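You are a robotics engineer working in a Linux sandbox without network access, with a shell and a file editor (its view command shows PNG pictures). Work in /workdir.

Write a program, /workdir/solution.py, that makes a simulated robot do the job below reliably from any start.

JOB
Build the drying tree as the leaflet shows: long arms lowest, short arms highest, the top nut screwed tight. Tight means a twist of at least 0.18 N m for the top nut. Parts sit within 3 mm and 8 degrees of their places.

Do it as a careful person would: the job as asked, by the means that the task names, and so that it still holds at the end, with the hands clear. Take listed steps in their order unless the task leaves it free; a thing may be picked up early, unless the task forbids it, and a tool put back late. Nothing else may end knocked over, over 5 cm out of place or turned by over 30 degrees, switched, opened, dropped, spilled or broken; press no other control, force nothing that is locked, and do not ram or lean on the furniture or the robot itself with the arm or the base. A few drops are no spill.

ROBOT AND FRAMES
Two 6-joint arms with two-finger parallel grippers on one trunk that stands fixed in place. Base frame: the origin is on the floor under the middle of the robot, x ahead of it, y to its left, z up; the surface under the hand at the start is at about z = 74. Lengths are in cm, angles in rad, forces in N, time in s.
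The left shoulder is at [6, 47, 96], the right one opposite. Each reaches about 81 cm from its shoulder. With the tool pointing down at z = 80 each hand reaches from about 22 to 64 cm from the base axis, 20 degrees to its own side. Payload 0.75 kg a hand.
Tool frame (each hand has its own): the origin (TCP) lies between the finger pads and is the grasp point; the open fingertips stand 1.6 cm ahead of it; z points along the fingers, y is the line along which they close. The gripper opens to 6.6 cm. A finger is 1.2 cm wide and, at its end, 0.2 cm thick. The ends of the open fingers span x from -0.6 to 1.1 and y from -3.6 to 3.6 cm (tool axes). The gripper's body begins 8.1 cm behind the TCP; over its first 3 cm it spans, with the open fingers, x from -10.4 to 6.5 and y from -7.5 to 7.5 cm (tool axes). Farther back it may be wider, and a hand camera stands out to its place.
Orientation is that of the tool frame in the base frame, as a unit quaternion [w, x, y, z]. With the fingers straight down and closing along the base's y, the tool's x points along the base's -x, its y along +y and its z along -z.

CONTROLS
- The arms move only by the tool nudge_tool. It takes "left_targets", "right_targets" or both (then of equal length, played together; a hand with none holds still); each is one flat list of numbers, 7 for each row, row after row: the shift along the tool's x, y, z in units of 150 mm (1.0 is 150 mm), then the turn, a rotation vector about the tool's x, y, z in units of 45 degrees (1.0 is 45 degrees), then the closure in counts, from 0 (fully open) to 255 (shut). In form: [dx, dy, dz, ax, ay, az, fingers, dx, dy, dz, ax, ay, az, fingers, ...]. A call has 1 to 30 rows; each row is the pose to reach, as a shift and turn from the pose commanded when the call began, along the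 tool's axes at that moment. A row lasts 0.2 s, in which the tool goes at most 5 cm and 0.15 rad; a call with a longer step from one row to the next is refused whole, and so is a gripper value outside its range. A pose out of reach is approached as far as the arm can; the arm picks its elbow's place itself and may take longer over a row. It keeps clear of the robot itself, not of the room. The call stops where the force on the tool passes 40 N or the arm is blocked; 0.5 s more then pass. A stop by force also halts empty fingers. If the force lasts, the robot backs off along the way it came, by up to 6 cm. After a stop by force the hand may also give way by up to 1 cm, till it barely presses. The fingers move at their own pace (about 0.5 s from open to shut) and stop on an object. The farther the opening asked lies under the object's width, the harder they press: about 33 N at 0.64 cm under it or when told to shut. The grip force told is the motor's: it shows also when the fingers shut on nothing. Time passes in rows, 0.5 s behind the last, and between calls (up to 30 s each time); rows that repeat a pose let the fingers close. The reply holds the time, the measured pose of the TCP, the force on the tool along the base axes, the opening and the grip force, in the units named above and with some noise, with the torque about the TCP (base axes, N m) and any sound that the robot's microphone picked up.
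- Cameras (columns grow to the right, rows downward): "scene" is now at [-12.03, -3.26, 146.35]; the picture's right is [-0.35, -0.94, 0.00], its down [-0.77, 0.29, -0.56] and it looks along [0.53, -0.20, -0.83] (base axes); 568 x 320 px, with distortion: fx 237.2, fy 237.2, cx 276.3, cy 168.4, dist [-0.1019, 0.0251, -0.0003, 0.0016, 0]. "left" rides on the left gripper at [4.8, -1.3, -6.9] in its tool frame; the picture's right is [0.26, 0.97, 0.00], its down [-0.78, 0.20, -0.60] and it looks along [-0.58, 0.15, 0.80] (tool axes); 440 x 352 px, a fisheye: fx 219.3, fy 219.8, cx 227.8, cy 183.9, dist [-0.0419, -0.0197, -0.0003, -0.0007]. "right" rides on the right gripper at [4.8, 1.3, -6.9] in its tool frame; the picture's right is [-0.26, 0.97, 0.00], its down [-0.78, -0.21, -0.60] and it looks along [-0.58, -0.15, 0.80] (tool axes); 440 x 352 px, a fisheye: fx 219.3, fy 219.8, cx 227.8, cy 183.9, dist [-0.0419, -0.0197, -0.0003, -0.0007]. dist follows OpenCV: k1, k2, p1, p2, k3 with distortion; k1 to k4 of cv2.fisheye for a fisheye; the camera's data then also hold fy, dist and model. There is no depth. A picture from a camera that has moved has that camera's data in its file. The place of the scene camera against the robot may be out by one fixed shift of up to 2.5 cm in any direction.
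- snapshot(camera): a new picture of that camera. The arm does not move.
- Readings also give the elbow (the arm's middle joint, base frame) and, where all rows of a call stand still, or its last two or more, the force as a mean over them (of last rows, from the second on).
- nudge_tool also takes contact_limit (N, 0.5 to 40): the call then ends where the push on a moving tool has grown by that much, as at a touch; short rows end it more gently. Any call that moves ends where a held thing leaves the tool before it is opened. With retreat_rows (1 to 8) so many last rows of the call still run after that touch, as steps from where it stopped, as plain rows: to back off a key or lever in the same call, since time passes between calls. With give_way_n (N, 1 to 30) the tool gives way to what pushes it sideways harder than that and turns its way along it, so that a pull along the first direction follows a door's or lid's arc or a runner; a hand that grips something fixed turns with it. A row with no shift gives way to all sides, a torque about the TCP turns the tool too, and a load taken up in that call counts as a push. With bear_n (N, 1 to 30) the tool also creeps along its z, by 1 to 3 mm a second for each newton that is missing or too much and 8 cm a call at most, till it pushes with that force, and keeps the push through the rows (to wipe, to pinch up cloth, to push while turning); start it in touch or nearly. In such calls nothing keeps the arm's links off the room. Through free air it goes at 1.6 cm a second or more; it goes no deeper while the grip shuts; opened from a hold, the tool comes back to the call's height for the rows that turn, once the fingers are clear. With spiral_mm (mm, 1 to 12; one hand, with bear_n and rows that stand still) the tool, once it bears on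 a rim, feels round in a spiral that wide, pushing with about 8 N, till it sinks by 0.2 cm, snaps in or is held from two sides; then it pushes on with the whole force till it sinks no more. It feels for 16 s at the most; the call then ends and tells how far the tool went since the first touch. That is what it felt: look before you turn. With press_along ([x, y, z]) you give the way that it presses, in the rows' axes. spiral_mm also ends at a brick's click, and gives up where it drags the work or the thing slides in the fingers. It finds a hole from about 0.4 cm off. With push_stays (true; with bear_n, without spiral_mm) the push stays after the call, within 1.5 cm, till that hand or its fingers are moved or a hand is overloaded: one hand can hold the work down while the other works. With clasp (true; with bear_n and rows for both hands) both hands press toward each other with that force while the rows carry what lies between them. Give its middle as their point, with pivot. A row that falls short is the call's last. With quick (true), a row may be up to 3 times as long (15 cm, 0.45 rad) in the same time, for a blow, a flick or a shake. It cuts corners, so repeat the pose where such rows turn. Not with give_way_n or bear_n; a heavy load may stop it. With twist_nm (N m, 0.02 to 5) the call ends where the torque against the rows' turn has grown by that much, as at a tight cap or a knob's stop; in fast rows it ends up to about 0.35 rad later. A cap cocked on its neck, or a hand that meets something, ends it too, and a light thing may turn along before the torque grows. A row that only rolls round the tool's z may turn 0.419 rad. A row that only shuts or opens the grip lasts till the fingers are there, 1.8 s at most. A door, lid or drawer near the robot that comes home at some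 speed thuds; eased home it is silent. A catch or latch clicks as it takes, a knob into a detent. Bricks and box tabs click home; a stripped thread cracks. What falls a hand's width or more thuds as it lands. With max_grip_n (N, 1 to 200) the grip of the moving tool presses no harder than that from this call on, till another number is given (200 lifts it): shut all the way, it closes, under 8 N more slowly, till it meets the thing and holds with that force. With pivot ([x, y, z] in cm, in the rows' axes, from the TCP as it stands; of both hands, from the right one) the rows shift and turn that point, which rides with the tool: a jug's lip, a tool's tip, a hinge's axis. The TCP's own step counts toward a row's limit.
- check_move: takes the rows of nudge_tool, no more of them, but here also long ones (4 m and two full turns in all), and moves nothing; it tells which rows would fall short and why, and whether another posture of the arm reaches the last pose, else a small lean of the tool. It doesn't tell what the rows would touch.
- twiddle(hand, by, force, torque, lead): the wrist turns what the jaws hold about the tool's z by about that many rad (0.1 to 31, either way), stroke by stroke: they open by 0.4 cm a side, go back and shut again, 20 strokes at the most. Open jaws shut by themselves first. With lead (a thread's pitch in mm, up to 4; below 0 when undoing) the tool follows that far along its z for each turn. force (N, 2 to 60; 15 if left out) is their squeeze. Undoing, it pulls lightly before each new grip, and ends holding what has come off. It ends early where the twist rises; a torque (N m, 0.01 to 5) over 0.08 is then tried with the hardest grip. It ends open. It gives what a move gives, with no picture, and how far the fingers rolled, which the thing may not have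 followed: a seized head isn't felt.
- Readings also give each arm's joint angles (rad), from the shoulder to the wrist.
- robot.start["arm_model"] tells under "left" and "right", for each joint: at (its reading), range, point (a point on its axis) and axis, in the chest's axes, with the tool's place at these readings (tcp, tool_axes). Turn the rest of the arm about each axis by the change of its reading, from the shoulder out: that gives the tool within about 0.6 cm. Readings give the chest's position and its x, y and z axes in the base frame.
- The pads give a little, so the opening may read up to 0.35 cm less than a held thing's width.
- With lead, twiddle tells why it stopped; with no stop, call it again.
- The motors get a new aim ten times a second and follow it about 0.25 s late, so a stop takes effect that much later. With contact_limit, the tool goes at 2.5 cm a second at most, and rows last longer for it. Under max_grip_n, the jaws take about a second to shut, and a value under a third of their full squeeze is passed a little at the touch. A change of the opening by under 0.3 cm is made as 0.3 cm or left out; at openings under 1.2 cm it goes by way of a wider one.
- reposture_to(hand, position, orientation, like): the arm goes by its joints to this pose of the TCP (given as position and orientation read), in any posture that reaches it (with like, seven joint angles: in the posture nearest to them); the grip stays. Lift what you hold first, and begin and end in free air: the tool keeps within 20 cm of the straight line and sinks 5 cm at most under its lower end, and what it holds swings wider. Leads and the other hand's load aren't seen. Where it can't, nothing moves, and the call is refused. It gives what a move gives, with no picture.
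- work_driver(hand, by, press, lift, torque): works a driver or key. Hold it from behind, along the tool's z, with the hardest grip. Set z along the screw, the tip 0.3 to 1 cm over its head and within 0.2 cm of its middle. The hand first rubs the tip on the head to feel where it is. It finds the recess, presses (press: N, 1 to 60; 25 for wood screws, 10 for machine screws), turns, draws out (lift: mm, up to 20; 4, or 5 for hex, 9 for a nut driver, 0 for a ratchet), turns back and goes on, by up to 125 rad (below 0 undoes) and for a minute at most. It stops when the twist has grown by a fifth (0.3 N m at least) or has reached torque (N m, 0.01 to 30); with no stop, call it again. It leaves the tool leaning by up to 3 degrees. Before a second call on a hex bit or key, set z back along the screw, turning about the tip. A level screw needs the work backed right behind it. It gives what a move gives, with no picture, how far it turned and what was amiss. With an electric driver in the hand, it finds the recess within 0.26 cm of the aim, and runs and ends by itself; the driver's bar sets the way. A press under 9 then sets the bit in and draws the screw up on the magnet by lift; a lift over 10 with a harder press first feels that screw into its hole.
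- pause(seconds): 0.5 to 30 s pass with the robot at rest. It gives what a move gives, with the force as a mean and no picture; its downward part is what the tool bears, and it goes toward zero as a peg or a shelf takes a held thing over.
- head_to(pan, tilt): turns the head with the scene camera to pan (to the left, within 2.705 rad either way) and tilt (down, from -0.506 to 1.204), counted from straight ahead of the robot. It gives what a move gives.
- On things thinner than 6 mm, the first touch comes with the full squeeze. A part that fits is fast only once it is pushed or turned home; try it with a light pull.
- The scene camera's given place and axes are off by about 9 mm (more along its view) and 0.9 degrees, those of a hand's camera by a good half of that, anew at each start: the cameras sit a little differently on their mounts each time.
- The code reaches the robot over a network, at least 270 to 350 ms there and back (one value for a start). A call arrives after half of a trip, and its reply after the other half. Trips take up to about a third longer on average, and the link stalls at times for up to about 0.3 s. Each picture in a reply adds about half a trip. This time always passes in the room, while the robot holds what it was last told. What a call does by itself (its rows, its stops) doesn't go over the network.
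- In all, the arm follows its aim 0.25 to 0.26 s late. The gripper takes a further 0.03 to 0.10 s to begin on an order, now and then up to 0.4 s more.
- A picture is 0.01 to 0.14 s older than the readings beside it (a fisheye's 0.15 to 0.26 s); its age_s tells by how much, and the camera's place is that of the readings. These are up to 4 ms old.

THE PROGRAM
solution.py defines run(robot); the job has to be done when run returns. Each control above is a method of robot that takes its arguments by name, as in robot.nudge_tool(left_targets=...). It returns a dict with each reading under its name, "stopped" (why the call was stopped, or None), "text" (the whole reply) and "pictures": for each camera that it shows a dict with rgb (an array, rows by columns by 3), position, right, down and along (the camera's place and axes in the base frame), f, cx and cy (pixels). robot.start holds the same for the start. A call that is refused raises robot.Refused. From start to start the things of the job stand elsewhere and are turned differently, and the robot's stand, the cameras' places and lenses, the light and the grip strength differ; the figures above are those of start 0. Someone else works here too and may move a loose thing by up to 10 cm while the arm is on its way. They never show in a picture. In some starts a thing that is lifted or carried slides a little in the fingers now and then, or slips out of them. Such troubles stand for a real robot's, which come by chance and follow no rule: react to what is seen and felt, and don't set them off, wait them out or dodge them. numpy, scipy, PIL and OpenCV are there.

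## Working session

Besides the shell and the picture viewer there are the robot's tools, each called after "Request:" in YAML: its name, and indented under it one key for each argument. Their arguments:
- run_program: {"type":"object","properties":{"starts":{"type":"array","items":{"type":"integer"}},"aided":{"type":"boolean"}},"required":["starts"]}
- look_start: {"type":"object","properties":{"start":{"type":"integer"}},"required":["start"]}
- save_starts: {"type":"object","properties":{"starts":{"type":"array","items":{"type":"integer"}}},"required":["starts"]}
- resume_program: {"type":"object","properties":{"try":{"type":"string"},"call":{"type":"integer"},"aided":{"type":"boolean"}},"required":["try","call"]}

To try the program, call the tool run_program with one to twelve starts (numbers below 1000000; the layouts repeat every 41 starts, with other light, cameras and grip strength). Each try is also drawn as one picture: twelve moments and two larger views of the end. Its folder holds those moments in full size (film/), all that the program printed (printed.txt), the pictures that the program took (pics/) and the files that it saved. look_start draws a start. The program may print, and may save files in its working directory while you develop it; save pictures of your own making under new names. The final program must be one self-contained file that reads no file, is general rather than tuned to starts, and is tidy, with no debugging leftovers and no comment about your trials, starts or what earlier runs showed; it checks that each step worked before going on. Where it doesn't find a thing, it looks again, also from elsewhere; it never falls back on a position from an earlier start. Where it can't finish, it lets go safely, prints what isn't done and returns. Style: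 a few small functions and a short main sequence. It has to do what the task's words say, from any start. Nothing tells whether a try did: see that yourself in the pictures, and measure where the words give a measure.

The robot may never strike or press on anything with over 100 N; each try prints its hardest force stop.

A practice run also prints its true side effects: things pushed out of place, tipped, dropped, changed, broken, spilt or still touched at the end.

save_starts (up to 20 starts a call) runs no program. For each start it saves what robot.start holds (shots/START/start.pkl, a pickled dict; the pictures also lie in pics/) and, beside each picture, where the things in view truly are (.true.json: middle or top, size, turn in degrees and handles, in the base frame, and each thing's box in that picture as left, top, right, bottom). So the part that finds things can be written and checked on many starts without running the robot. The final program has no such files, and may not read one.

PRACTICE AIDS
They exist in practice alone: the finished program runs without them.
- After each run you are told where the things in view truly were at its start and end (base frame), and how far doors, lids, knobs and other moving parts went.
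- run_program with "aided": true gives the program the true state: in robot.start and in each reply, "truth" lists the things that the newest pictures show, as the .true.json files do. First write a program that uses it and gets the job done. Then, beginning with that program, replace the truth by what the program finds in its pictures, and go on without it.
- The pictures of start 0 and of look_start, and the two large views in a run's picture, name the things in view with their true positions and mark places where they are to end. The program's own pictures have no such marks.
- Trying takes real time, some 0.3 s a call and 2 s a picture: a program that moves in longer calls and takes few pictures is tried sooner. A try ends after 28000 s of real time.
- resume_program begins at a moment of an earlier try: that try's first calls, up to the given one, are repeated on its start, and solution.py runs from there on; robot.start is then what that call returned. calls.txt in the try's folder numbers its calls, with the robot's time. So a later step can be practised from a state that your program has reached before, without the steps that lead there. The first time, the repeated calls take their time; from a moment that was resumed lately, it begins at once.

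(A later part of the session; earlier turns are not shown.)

```bash
cd /workdir; wc -l src/*.py dev/*.py; cat dev/build.sh
```

```text
   135 src/p1_geometry.py
   120 src/p2_shapes.py
   232 src/p3_vision.py
   178 src/p4_hand.py
    90 src/p5_calibrate.py
   186 src/p6_find.py
   281 src/p7_scene.py
   112 src/p8a_grips.py
   267 src/p8b_handling.py
   281 src/p8c_planning.py
    81 src/p9_main.py
    78 dev/base0.py
    18 dev/c1.py
    16 dev/c2.py
    26 dev/c3.py
    31 dev/c4.py
    19 dev/c5.py
    63 dev/c6.py
    24 dev/c7.py
    25 dev/c8.py
    35 dev/c9.py
    21 dev/det.py
    57 dev/dims.py
    63 dev/dry.py
    12 dev/e1.py
    36 dev/e2.py
    37 dev/e3.py
    35 dev/e4.py
    17 dev/e5.py
     6 dev/e6.py
    21 dev/ev.py
    16 dev/fake.py
    17 dev/j1.py
     8 dev/j2.py
    15 dev/j3.py
    43 dev/job.py
    69 dev/lib.py
    45 dev/logbot.py
     6 dev/maps.py
    25 dev/mont.py
    11 dev/see.py
    28 dev/slips.py
     6 dev/sub.py
    18 dev/t0.py
    13 dev/t1.py
     5 dev/t2.py
    24 dev/trace.py
   132 dev/vis0.py
  3084 total
#!/bin/bash
# dev/build.sh            -> final solution ; dev/build.sh dev/x.py -> src + dev logger + scripts (their run() wins)
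cd /workdir
if [ -z "$1" ]; then cat src/p*.py > solution.py; else cat src/p*.py dev/logbot.py "$@" > solution.py; fi
python3 -m py_compile solution.py && wc -l solution.py
```

```bash
cd /workdir; cat src/p1_geometry.py src/p2_shapes.py src/p3_vision.py
```

```text
"""Builds the drying tree: foot, dish, three storeys (post, hub, four arms) and the top nut.

Lengths are in cm and angles in rad. A pose is a 4x4 matrix in the base frame. Every part is found
by fitting its edges in the hand cameras' pictures; every move is checked against all known parts.
"""
import itertools
from collections import Counter
from contextlib import suppress
from copy import copy
from functools import cache, cached_property, partial

import cv2
import numpy as np
from scipy import ndimage
from scipy.linalg import block_diag
from scipy.optimize import least_squares
from scipy.spatial.distance import cdist

TABLE = 74.0


class Trouble(Exception):
    """A step did not work."""


class NoWay(Trouble):
    """A move was not begun, as things stand in its way."""


class Lost(Trouble):
    """A part is not where it was thought to be."""

    def __init__(self, part, why):
        super().__init__(f"the {part.kind} {why}")
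        self.part = part


class Dropped(Lost):
    """A part has left the jaws."""


# ------------------------------------------------------------------ poses and the arms' geometry

def pose(place=(0, 0, 0), turn=(0, 0, 0)):
    """The pose with this place and this rotation (a vector or a matrix)."""
    T = np.eye(4)
    T[:3, 3] = place
    T[:3, :3] = turn if np.ndim(turn) == 2 else cv2.Rodrigues(np.array(turn, float))[0]
    return T


def spin(axis, angle):
    """A turn about the x (0), y (1) or z (2) axis."""
    T, i, j = np.eye(4), (axis + 1) % 3, (axis + 2) % 3
    T[i, i] = T[j, j] = np.cos(angle)
    T[j, i] = np.sin(angle)
    T[i, j] = -T[j, i]
    return T


def inverse(T):
    return pose(-T[:3, :3].T @ T[:3, 3], T[:3, :3].T)


def carry(T, points):
    return np.asarray(points, float) @ T[:3, :3].T + T[:3, 3]


def screw(T):
    """A pose as six numbers: its place and its rotation vector."""
    return np.r_[T[:3, 3], cv2.Rodrigues(T[:3, :3].copy())[0].ravel()]


def unscrew(x):
    return pose(x[:3], x[3:6])


def gap(A, B):
    """The shift and the turn, along the base axes, that lead from pose A to pose B."""
    return screw(pose(B[:3, 3] - A[:3, 3], B[:3, :3] @ A[:3, :3].T))


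def raised(T, height):
    return pose((0, 0, height)) @ T


def length(v):
    return np.linalg.norm(v, axis=-1)


def unit(v):
    return v / (length(v)[..., None] + 1e-12)


DOWN = spin(1, np.pi)
MIRROR = {"right": np.eye(4), "left": np.diag([1.0, -1, 1, 1])}
SHOULDER, UPPER_ARM, FOREARM, HAND = pose((6, -47, 96)), pose((6, 0, 30)), pose((0, 0, 30)), pose((0, 0, 20))
JOINT_LOW = np.array([-1.6, -1.2, 0.4, -2.8, 0.3, -3.0])
JOINT_HIGH = np.array([2.2, 1.21, 2.95, 2.8, 2.15, 3.0])


def links(side, q):
    """The poses of the elbow, the wrist and the tool at the joint angles q."""
    elbow = SHOULDER @ spin(2, q[0]) @ spin(1, q[1]) @ UPPER_ARM
    wrist = elbow @ spin(1, q[2]) @ FOREARM
    tool = wrist @ spin(2, q[3]) @ spin(1, q[4]) @ spin(2, q[5]) @ HAND
    return [MIRROR[side] @ T @ MIRROR[side] for T in (elbow, wrist, tool)]


def tool_at(side, q):
    return links(side, q)[2]


def joints_for(side, T):
    """The joint angles for a tool pose; the arm is left stretched where the pose is too far."""
    T = MIRROR[side] @ T @ MIRROR[side]
    wrist = T[:3, 3] - HAND[2, 3] * T[:3, 2] - SHOULDER[:3, 3]
    upper, fore, crank = length(UPPER_ARM[:3, 3]), FOREARM[2, 3], np.arctan2(UPPER_ARM[0, 3], UPPER_ARM[2, 3])
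    bend = np.arccos(np.clip((wrist @ wrist - upper ** 2 - fore ** 2) / (2 * upper * fore), -1, 1))
    waist = np.arctan2(wrist[1], wrist[0])
    lean = np.arctan2(length(wrist[:2]), wrist[2]) - np.arctan2(fore * np.sin(bend), upper + fore * np.cos(bend))
    M = (spin(2, waist) @ spin(1, lean + bend)).T @ T
    return np.array([waist, lean - crank, bend + crank, np.arctan2(M[1, 2], M[0, 2]),
                     np.arccos(np.clip(M[2, 2], -1, 1)), np.arctan2(M[2, 1], -M[2, 0])])


def jacobian(side, q, held=np.eye(4)):
    """How a pose that rides with the tool moves with each joint (6 x 6, base axes)."""
    T = tool_at(side, q) @ held
    return np.array([gap(T, tool_at(side, q + step) @ held) for step in np.eye(6) * 1e-4]).T / 1e-4


def looking(place, heading, pitch=0.0, roll=0.0):
    """A downward tool pose whose camera faces the heading; pitch lifts its gaze."""
    return pose(place) @ spin(2, heading) @ spin(1, -pitch) @ spin(0, roll) @ DOWN


# ------------------------------------------------------------------ the shapes of the parts

def ring(radius, corners=32):
    angles = (np.arange(corners) + 0.5) * 2 * np.pi / corners
    return np.c_[np.cos(angles), np.sin(angles)] * radius / np.cos(np.pi / corners)


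def square(long, wide=None, middle=(0, 0)):
    return np.array([[1, 1], [-1, 1], [-1, -1], [1, -1]]) * [long / 2, (wide or long) / 2] + middle


def layer(height, outline):
    return np.c_[outline, np.full(len(outline), height)]


UP = np.array([0.0, 0, 1])
SLABS = np.array([spin(2, k * np.pi / 8)[:3, 0] for k in range(8)] + [UP])


class Shape:
    """Convex solids, each a stack of (height, outline), and the rims of hollows in the first one.

    A solid's bulk is where its slabs cross. Its edges are sampled: place, direction and the two faces.
    The samples of a long edge weigh less, as they err alike. Each solid's edges may be eased with a radius.
    """

    def __init__(self, colour, solids, hollows=(), turns=4, eased=(0, 0, 0)):
        self.colour, self.turns = colour, turns
        solids = [[layer(*level) for level in solid] for solid in solids]
        spans = [np.vstack(solid) @ SLABS.T for solid in solids]
        self.low, self.high = np.array([s.min(0) for s in spans]), np.array([s.max(0) for s in spans])
        edges = [(*edge, k) for k, solid in enumerate(solids) for edge in self.edges_of(solid)]
        for rim in (layer(*hollow) for hollow in hollows):
            edges += [(a, b, UP, unit(np.cross(UP, b - a)), False, 0) for a, b in zip(rim, np.roll(rim, -1, 0))]
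        samples = [(a + (b - a) * (i + 0.5) / n, unit(b - a), 15 / (15 + n), *rest) for a, b, *rest in edges
                   for n in [max(1, round(length(b - a) / 0.25))] for i in range(n)]
        self.points, self.along, self.weight, self.face, self.next_face, self.rounded, self.solid = map(np.array, zip(*samples))
        self.eased = np.array(eased)[self.solid, None]
        self.middle = (self.points.min(0) + self.points.max(0)) / 2
        self.inner = np.array([np.vstack(solid).mean(0) for solid in solids])
        self.skin = self.points[np.unique(np.round(self.points / 0.9), axis=0, return_index=True)[1]]

    @staticmethod
    def edges_of(layers):
        sides = [unit(np.cross(np.roll(a, -1, 0) - a, b - a)) for a, b in zip(layers, layers[1:])]
        caps = np.tile(UP, (len(layers[0]), 1))
        for corners, below, above in zip(layers, [-caps] + sides, sides + [caps]):
            yield from zip(corners, np.roll(corners, -1, 0), below, above, (below * above).sum(1) > 0.6)
        for a, b, side in zip(layers, layers[1:], sides):
            yield from zip(a, b, np.roll(side, 1, 0), side, itertools.repeat(len(a) > 8))


def column(outline, bottom, top):
    return [(bottom, outline), (top, outline)]


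def arm_shape(long):
    """Its origin is where the peg leaves the bar; the bar runs along x."""
    return Shape("wood", [column(square(long, 1.2, (long / 2 - 0.6, 0)), 0, 1.2),
                          [(-1.8, square(0.55))] + column(square(0.9), -1.55, 0),
                          column(square(0.98, 0.94, (long - 1.1, 0)), 1.2, 2.1)], turns=1, eased=(0.09, 0, 0.09))


HOLES = [spin(2, k * np.pi / 2) @ pose((2.06, 0, 2.0)) for k in range(4)]
SHAPES = {
    "foot": Shape("dark", [column(ring(8, 64), 0, 0.9) + [(1.2, ring(7.7, 64))], column(ring(1.3), 1.2, 3.0), column(square(1.2), 3.0, 5.8)]),
    "dish": Shape("green", [[(0, ring(6.6, 64)), (1.4, ring(7.1, 64))]],
                  [(1.4, ring(6.4, 64)), (1.7, ring(1.8)), (1.7, ring(1.35))], turns=0),
    "post": Shape("pale", [column(ring(1.3), 0, 7.5), column(square(1.2), 7.5, 12.3)], eased=(0, 0.06)),
    "top post": Shape("metal", [column(ring(1.3), 0, 7.5), column(square(1.16), 7.5, 9.55), column(ring(0.4, 16), 9.55, 10.9)]),
    "hub": Shape("green", [column(ring(2.95, 8), 0, 2.0)],
                 [(2.0, square(1.24))] + [(2.0, square(0.93, 0.93, hole[:2, 3])) for hole in HOLES]),
    "nut": Shape("green", [column(ring(1.15), 0, 1.95), column(ring(1.7), 1.95, 3.15) + [(3.7, ring(1.2))]], turns=0),
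    "long arm": arm_shape(18.6), "medium arm": arm_shape(15.6), "short arm": arm_shape(12.6),
}
ARMS = ["long arm", "medium arm", "short arm"]
ORDER = ["foot", "dish", "post", "hub", *["long arm"] * 4, "post", "hub", *["medium arm"] * 4,
         "top post", "hub", *["short arm"] * 4, "nut"]


class Part:
    def __init__(self, kind, T):
        self.kind, self.shape, self.T = kind, SHAPES[kind], T

    @property
    def middle(self):
        return carry(self.T, self.shape.middle)

    @property
    def skin(self):
        return carry(self.T, self.shape.skin)


class Bulk:
    """The space that some parts take up."""

    def __init__(self, parts):
        self.axes, self.low, self.high = np.zeros((0, 9, 3)), np.zeros((0, 9)), np.zeros((0, 9))
        for part in parts:
            axes = SLABS @ part.T[:3, :3].T
            self.axes = np.r_[self.axes, [axes] * len(part.shape.low)]
            self.low = np.r_[self.low, part.shape.low + axes @ part.T[:3, 3]]
            self.high = np.r_[self.high, part.shape.high + axes @ part.T[:3, 3]]

    def across(self, points):
        return (points @ self.axes.reshape(-1, 3).T).reshape(len(points), *self.low.shape)

    def distance(self, points):
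        """How far at least each point is from the nearest solid; below zero it is inside."""
        at = self.across(points)
        return np.maximum(self.low - at, at - self.high).max(2).min(1, initial=99)

    def hides(self, points, eye, margin):
        """Which solid, grown by the margin, stands between which point and the eye."""
        at = self.across(points)
        way = self.across(eye[None]) - at + 1e-9
        first, second = (self.low - margin - at) / way, (self.high + margin - at) / way
        return np.minimum(first, second).max(2).clip(0) < np.maximum(first, second).min(2).clip(None, 1)


# ------------------------------------------------------------------ pictures

FINGER_OUTLINE = np.array([[2.2, 3.5, -5.4], [1.517, 1.638, -1.65], [0.91, 0, 1.745],
                           [-0.091, -0.048, 1.582], [-2.033, 0.502, -3.65], [-3.2, 0.85, -7]])




def camera_pose(picture):
    u, _, v = np.linalg.svd(np.c_[picture["right"], picture["down"], picture["along"]])
    return pose(picture["position"], u @ v)


def pick_out(image, pixels):
    pixels = np.asarray(pixels, np.float32)
    flat = np.r_[pixels.reshape(-1, 2), np.zeros((-pixels[..., 0].size % 1024 + 1024, 2), np.float32)].reshape(-1, 1024, 2)
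    values = cv2.remap(image, flat, None, cv2.INTER_LINEAR).reshape(-1, *image.shape[2:])
    return values[:pixels[..., 0].size].reshape(pixels.shape[:-1] + image.shape[2:])


def ramp(value, start, end):
    return np.clip((value - start) / (end - start), 0, 1)


class View:
    """One picture of a hand's fisheye camera, with the pose that it was taken from."""

    def __init__(self, picture, hand, balls=()):
        self.hand, self.width, self.balls, self.jaw = hand, hand.width, balls, None
        self.read = joints_for(hand.side, camera_pose(picture) @ inverse(hand.stated_mount))
        self.rgb = cv2.GaussianBlur(picture["rgb"].astype(np.float32), (0, 0), 0.6)
        self.focus, self.centre = np.array([picture["f"], picture["fy"]]), np.array([picture["cx"], picture["cy"]])
        self.bend = np.array(picture["dist"], float)
        self.place()

    def place(self):
        self.T = tool_at(self.hand.side, self.read + self.hand.offset) @ self.hand.mount

    @property
    def eye(self):
        return self.T[:3, 3]

    def project(self, points, T=None):
        x, y, z = np.moveaxis(carry(inverse(self.T if T is None else T), points), -1, 0)
        off = np.hypot(x, y) + 1e-9
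        angle = np.minimum(np.arctan2(off, z), 1.5)
        scale = angle * np.polyval(np.r_[self.bend[::-1], 1], angle * angle) / off
        return np.stack([x * scale, y * scale], -1) * self.focus + self.centre

    def onto(self, pixels, height):
        """Where the rays through some pixels meet a level plane."""
        flat = cv2.fisheye.undistortPoints(((pixels - self.centre) / self.focus)[None], np.eye(3), self.bend)[0]
        rays = layer(1, flat) @ self.T[:3, :3].T
        return self.eye + rays * ((height - self.eye[2]) / np.minimum(rays[:, 2], -1e-3))[:, None]

    def fingers(self, steps=12):
        """The outlines of the two fingers in the tool's frame."""
        outline = np.vstack([np.linspace(a, b, steps) for a, b in zip(FINGER_OUTLINE, FINGER_OUTLINE[1:])])
        return [(outline + [0, self.width / 2, 0]) * [1, sign, 1] for sign in (1, -1)]

    @cached_property
    def clear(self):
        """1 where the picture shows the room, 0 where it shows the robot or nothing."""
        return self.past_fingers((1, -1))

    def past_fingers(self, sides):
        rows, columns = np.indices(self.rgb.shape[:2])
        clear = np.uint8(np.hypot(columns - self.centre[0], rows - self.centre[1]) < 0.97 * self.focus[0])
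        for sign in sides:
            outline = np.r_[self.fingers()[sign < 0], np.linspace([-3.2, 6 * sign, -8], [2.2, 9 * sign, -6], 8)]
            cv2.fillPoly(clear, [np.int32(self.project(outline, self.hand.mount).round())], 0)
        for *middle, radius in self.balls:
            size = self.focus[0] * (radius + 0.25) / max(length(middle - self.eye), radius)
            cv2.circle(clear, np.int32(self.project(middle)), int(size), 0, -1)
        return cv2.erode(clear, np.ones((5, 5)), borderValue=0).astype(np.float32)

    def sees(self, points):
        """Which points neither the robot nor a mask hides; a finger hides nothing on the camera's side of its pad."""
        pixels = self.project(points)
        between = abs(points[:, 1]) < self.width / 2 + 0.15
        return (pick_out(self.clear, pixels) > 0.99) | (self.jaw is not None and between & (pick_out(self.jaw, pixels) > 0.99))

    def without(self, parts):
        """The same picture with some parts masked out."""
        view = copy(self)
        view.clear = self.clear.copy()
        for part in parts:
            piece = part.shape.solid * 100 + (part.shape.points[:, 0] // 3 if "arm" in part.kind else 0)
            for k in np.unique(piece):
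                outline = cv2.convexHull(np.int32(self.project(carry(part.T, part.shape.points[piece == k])).round()))
                cv2.drawContours(view.clear, [outline], 0, 0, -1)
                cv2.drawContours(view.clear, [outline], 0, 0, 5)
        return view

    def riding(self):
        """The same picture, placed in the tool's frame."""
        view = self.without([])
        view.T, view.jaw = self.hand.mount, self.past_fingers([sign for sign in (1, -1) if sign * self.hand.mount[1, 3] > self.width / 2])
        return view

    @cached_property
    def colours(self):
        """How well each pixel fits each colour, judged against the colour of the table."""
        red, green, blue = np.moveaxis(np.log((self.rgb + 8) / (self.hand.white + 8)), -1, 0)
        warm, leafy, light = (red - blue) / self.hand.vivid, (green - (red + blue) / 2) / self.hand.vivid, (red + green + blue) / 3
        maps = {"green": ramp(leafy - 0.12 * warm.clip(0), 0.08, 0.18),
                "wood": ramp(warm, 0.24, 0.42) * ramp(light, -1.6, -1.2) * ramp(leafy, 0, 0.04),
                "rack": ramp(warm, 0.16, 0.3) * ramp(light, -0.5, -0.8) * ramp(leafy, 0.02, -0.01)}
        grey = 1 - np.maximum.reduce(list(maps.values()))
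        maps.update(dark=grey * ramp(light, -0.3, -0.5), pale=grey * ramp(light, -0.9, -0.6), black=grey * ramp(light, -1.0, -1.2))
        maps["metal"] = np.maximum(maps["pale"], 0.8 * (1 - maps["wood"]) * (1 - maps["black"]))  # it mirrors what is near
        maps["foreign"] = np.maximum(ramp(warm, 0.05, 0.12), ramp(light, -0.35, -0.55))
        maps["mesh"] = ramp(cv2.GaussianBlur(abs(light - cv2.GaussianBlur(light, (0, 0), 2)).clip(0, 0.06), (0, 0), 3), 0.012, 0.025)
        return {name: np.uint8(255 * share) for name, share in maps.items()}

    def shows(self, colour, pixels):
        return pick_out(self.colours[colour], pixels) / 255


# ------------------------------------------------------------------ fitting parts to pictures

def outline_of(part, view, others=()):
    """The edge samples that the camera sees: place, outward normal, direction, whether it is a silhouette, and weight."""
    shape, eye = part.shape, carry(inverse(part.T), view.eye)
    sight = eye - shape.points
    front, next_front = (sight * shape.face).sum(1) > 0, (sight * shape.next_face).sum(1) > 0
    seen = np.flatnonzero(np.where(shape.rounded, front != next_front, front | next_front))
    normal = unit(np.cross(sight[seen], shape.along[seen]))
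    corner, silhouette = (shape.face + shape.next_face)[seen], (front != next_front)[seen]
    normal *= np.sign((normal * corner).sum(1))[:, None]
    points, turn = carry(part.T, shape.points[seen]), part.T[:3, :3].T
    hidden = Bulk([part]).hides(points, view.eye, -0.02)
    hidden[np.arange(len(seen)), shape.solid[seen]] = False
    keep = ~hidden.any(1) & view.sees(points)
    keep[keep] = ~Bulk([other for other in others if other is not part]).hides(points[keep], view.eye, 0.05).any(1)
    points += shape.eased[seen] * (np.where(silhouette[:, None], normal, unit(corner)) - corner) @ turn
    return points[keep], normal[keep] @ turn, shape.along[seen][keep] @ turn, silhouette[keep], shape.weight[seen][keep]


def edges_near(part, view, others, reach):
    """Looks for the part's edges within so many pixels: samples, normals, misses (cm), pixels per cm, trust and more."""
    points, normal, along, silhouette, weight = outline_of(part, view, others)
    pixels = view.project(points)
    outward = (view.project(points + 0.01 * normal) - pixels) / 0.01
    steps = np.arange(-reach - 2, reach + 2.1, 0.5)
    line = pixels[:, None] + steps[:, None] * unit(outward)[:, None]
    aside = unit(view.project(points + 0.01 * along) - pixels)[:, None]
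    profile = sum(pick_out(view.rgb, line + k * aside) for k in (-1, 0, 1)) / 3
    slope = length(profile[:, 2:] - profile[:, :-2])
    before, peak, after = slope[:, 2:-4], slope[:, 3:-3], slope[:, 4:-2]
    own = view.shows("pale" if part.kind == "foot" else part.shape.colour, line)
    if part.kind == "foot":
        own = np.where((carry(inverse(part.T), points)[:, 2] > 1.1)[:, None], own, view.shows("dark", line))
    inside, outside = own[:, 1:-7], own[:, 7:-1] * silhouette[:, None]
    score = (np.sqrt(peak) * (peak >= before) * (peak >= after) * np.exp(-0.7 * (steps[4:-4] / reach) ** 2)
             * (0.1 + inside) * (1 - 0.5 * outside))
    best = np.arange(len(points)), score.argmax(1)
    found = steps[4:-4][best[1]] + 0.25 * (before - after)[best] / np.minimum((before - 2 * peak + after)[best], -1e-6)
    trust = ramp(peak[best], 3, 14) * inside[best] * (score[best] > 0)
    return points, normal, found / length(outward), length(outward), trust, silhouette, weight


def leeway(shift, turn, axes=np.eye(3)):
    """How far a pose may be off along and about some axes, as a covariance in the base frame."""
    spread = np.kron(np.eye(2), axes) * np.r_[np.broadcast_to(shift, 3), np.broadcast_to(turn, 3)]
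    return spread @ spread.T


def tied(parts, about, together, play=1.0):
    """The leeway of some parts that move about a point nearly as one."""
    levers = np.vstack([np.eye(6) - np.kron([[0, 1], [0, 0]], np.cross(np.eye(3), part.middle - about)) for part in parts])
    return levers @ together @ levers.T + block_diag(*[leeway(0.03 * play, 0.015 * play)] * len(parts))


def nudged(T, about, step):
    return pose(about + step[:3], step[3:]) @ pose(-about) @ T


def fit(parts, views, part_leeway, view_leeway, others=(), reaches=(6, 4, 2.5, 1.5, 1.5)):
    """Moves parts and views within their leeway till the edges agree; gives how the views were moved.

    A part may look a third of a pixel fatter or slimmer than it is, which must not be taken for its distance.
    """
    prior = np.linalg.inv(block_diag(*part_leeway, *(view_leeway or [leeway(1e-4, 1e-5)] * len(views))))
    moved = np.zeros(len(prior))
    for reach in reaches:
        terms = []
        for (i, part), (j, view) in itertools.product(enumerate(parts), enumerate(views, len(parts))):
            points, normal, miss, scale, trust, silhouette, weight = edges_near(part, view, others, reach)
            rows = np.c_[normal, np.cross(points - part.middle, normal), -normal, -np.cross(points - view.eye, normal)]
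            terms.append((np.r_[6 * i:6 * i + 6, 6 * j:6 * j + 6], rows * scale[:, None], miss * scale, trust * weight, silhouette))
        step = np.zeros(len(prior))
        for softness in (reach, reach / 2, reach / 3, reach / 4):
            matrix, pull = prior.copy(), -prior @ moved
            for index, rows, miss, trust, silhouette in terms:
                weight = trust / (1 + ((miss - rows @ step[index]) / softness) ** 2)
                weighted = rows.T * weight - np.outer(rows.T @ (weight * silhouette), weight * silhouette) / (weight @ silhouette + 9)
                matrix[np.ix_(index, index)] += weighted @ rows
                pull[index] += weighted @ miss
            step = np.linalg.solve(matrix, pull)
        moved += step
        for thing, about, its_step in zip([*parts, *views], [p.middle for p in parts] + [v.eye for v in views],
                                          step.reshape(-1, 6)):
            thing.T = nudged(thing.T, about, its_step)
    return moved[6 * len(parts):]


def support(part, views, others=()):
    """How many of the part's edge samples the pictures bear out, and how many they should show."""
    sightings = [edges_near(part, view, others, 1.5) for view in views]
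    return (sum((trust * ramp(abs(miss * scale), 1.4, 0.7)).sum() for _, _, miss, scale, trust, *_ in sightings),
            sum(len(sighting[0]) for sighting in sightings))


def refit(part, views, its_leeway, others=(), guesses=()):
    """Fits one part to the pictures, from other guesses too if they hardly bear it out; tells whether they then do."""
    def tried(T):
        trial = Part(part.kind, T)
        fit([trial], views, [its_leeway], [], others, (9, 6, 4, 2.5, 1.5, 1.5))
        good, seen = support(trial, views, others)
        return good - 0.35 * seen, good / max(seen, 40), trial.T

    others = [other for other in others if other is not part]
    merit, part.share, T = tried(part.T)
    if part.share < 0.65:
        rivals = [result for result in map(tried, guesses) if result[1] > part.share + 0.12]
        _, part.share, T = max([(merit + 8 * len(views), part.share, T), *rivals], key=lambda result: result[0])
    if part.share > 0.42:
        part.T = T
    return part.share > 0.42
```

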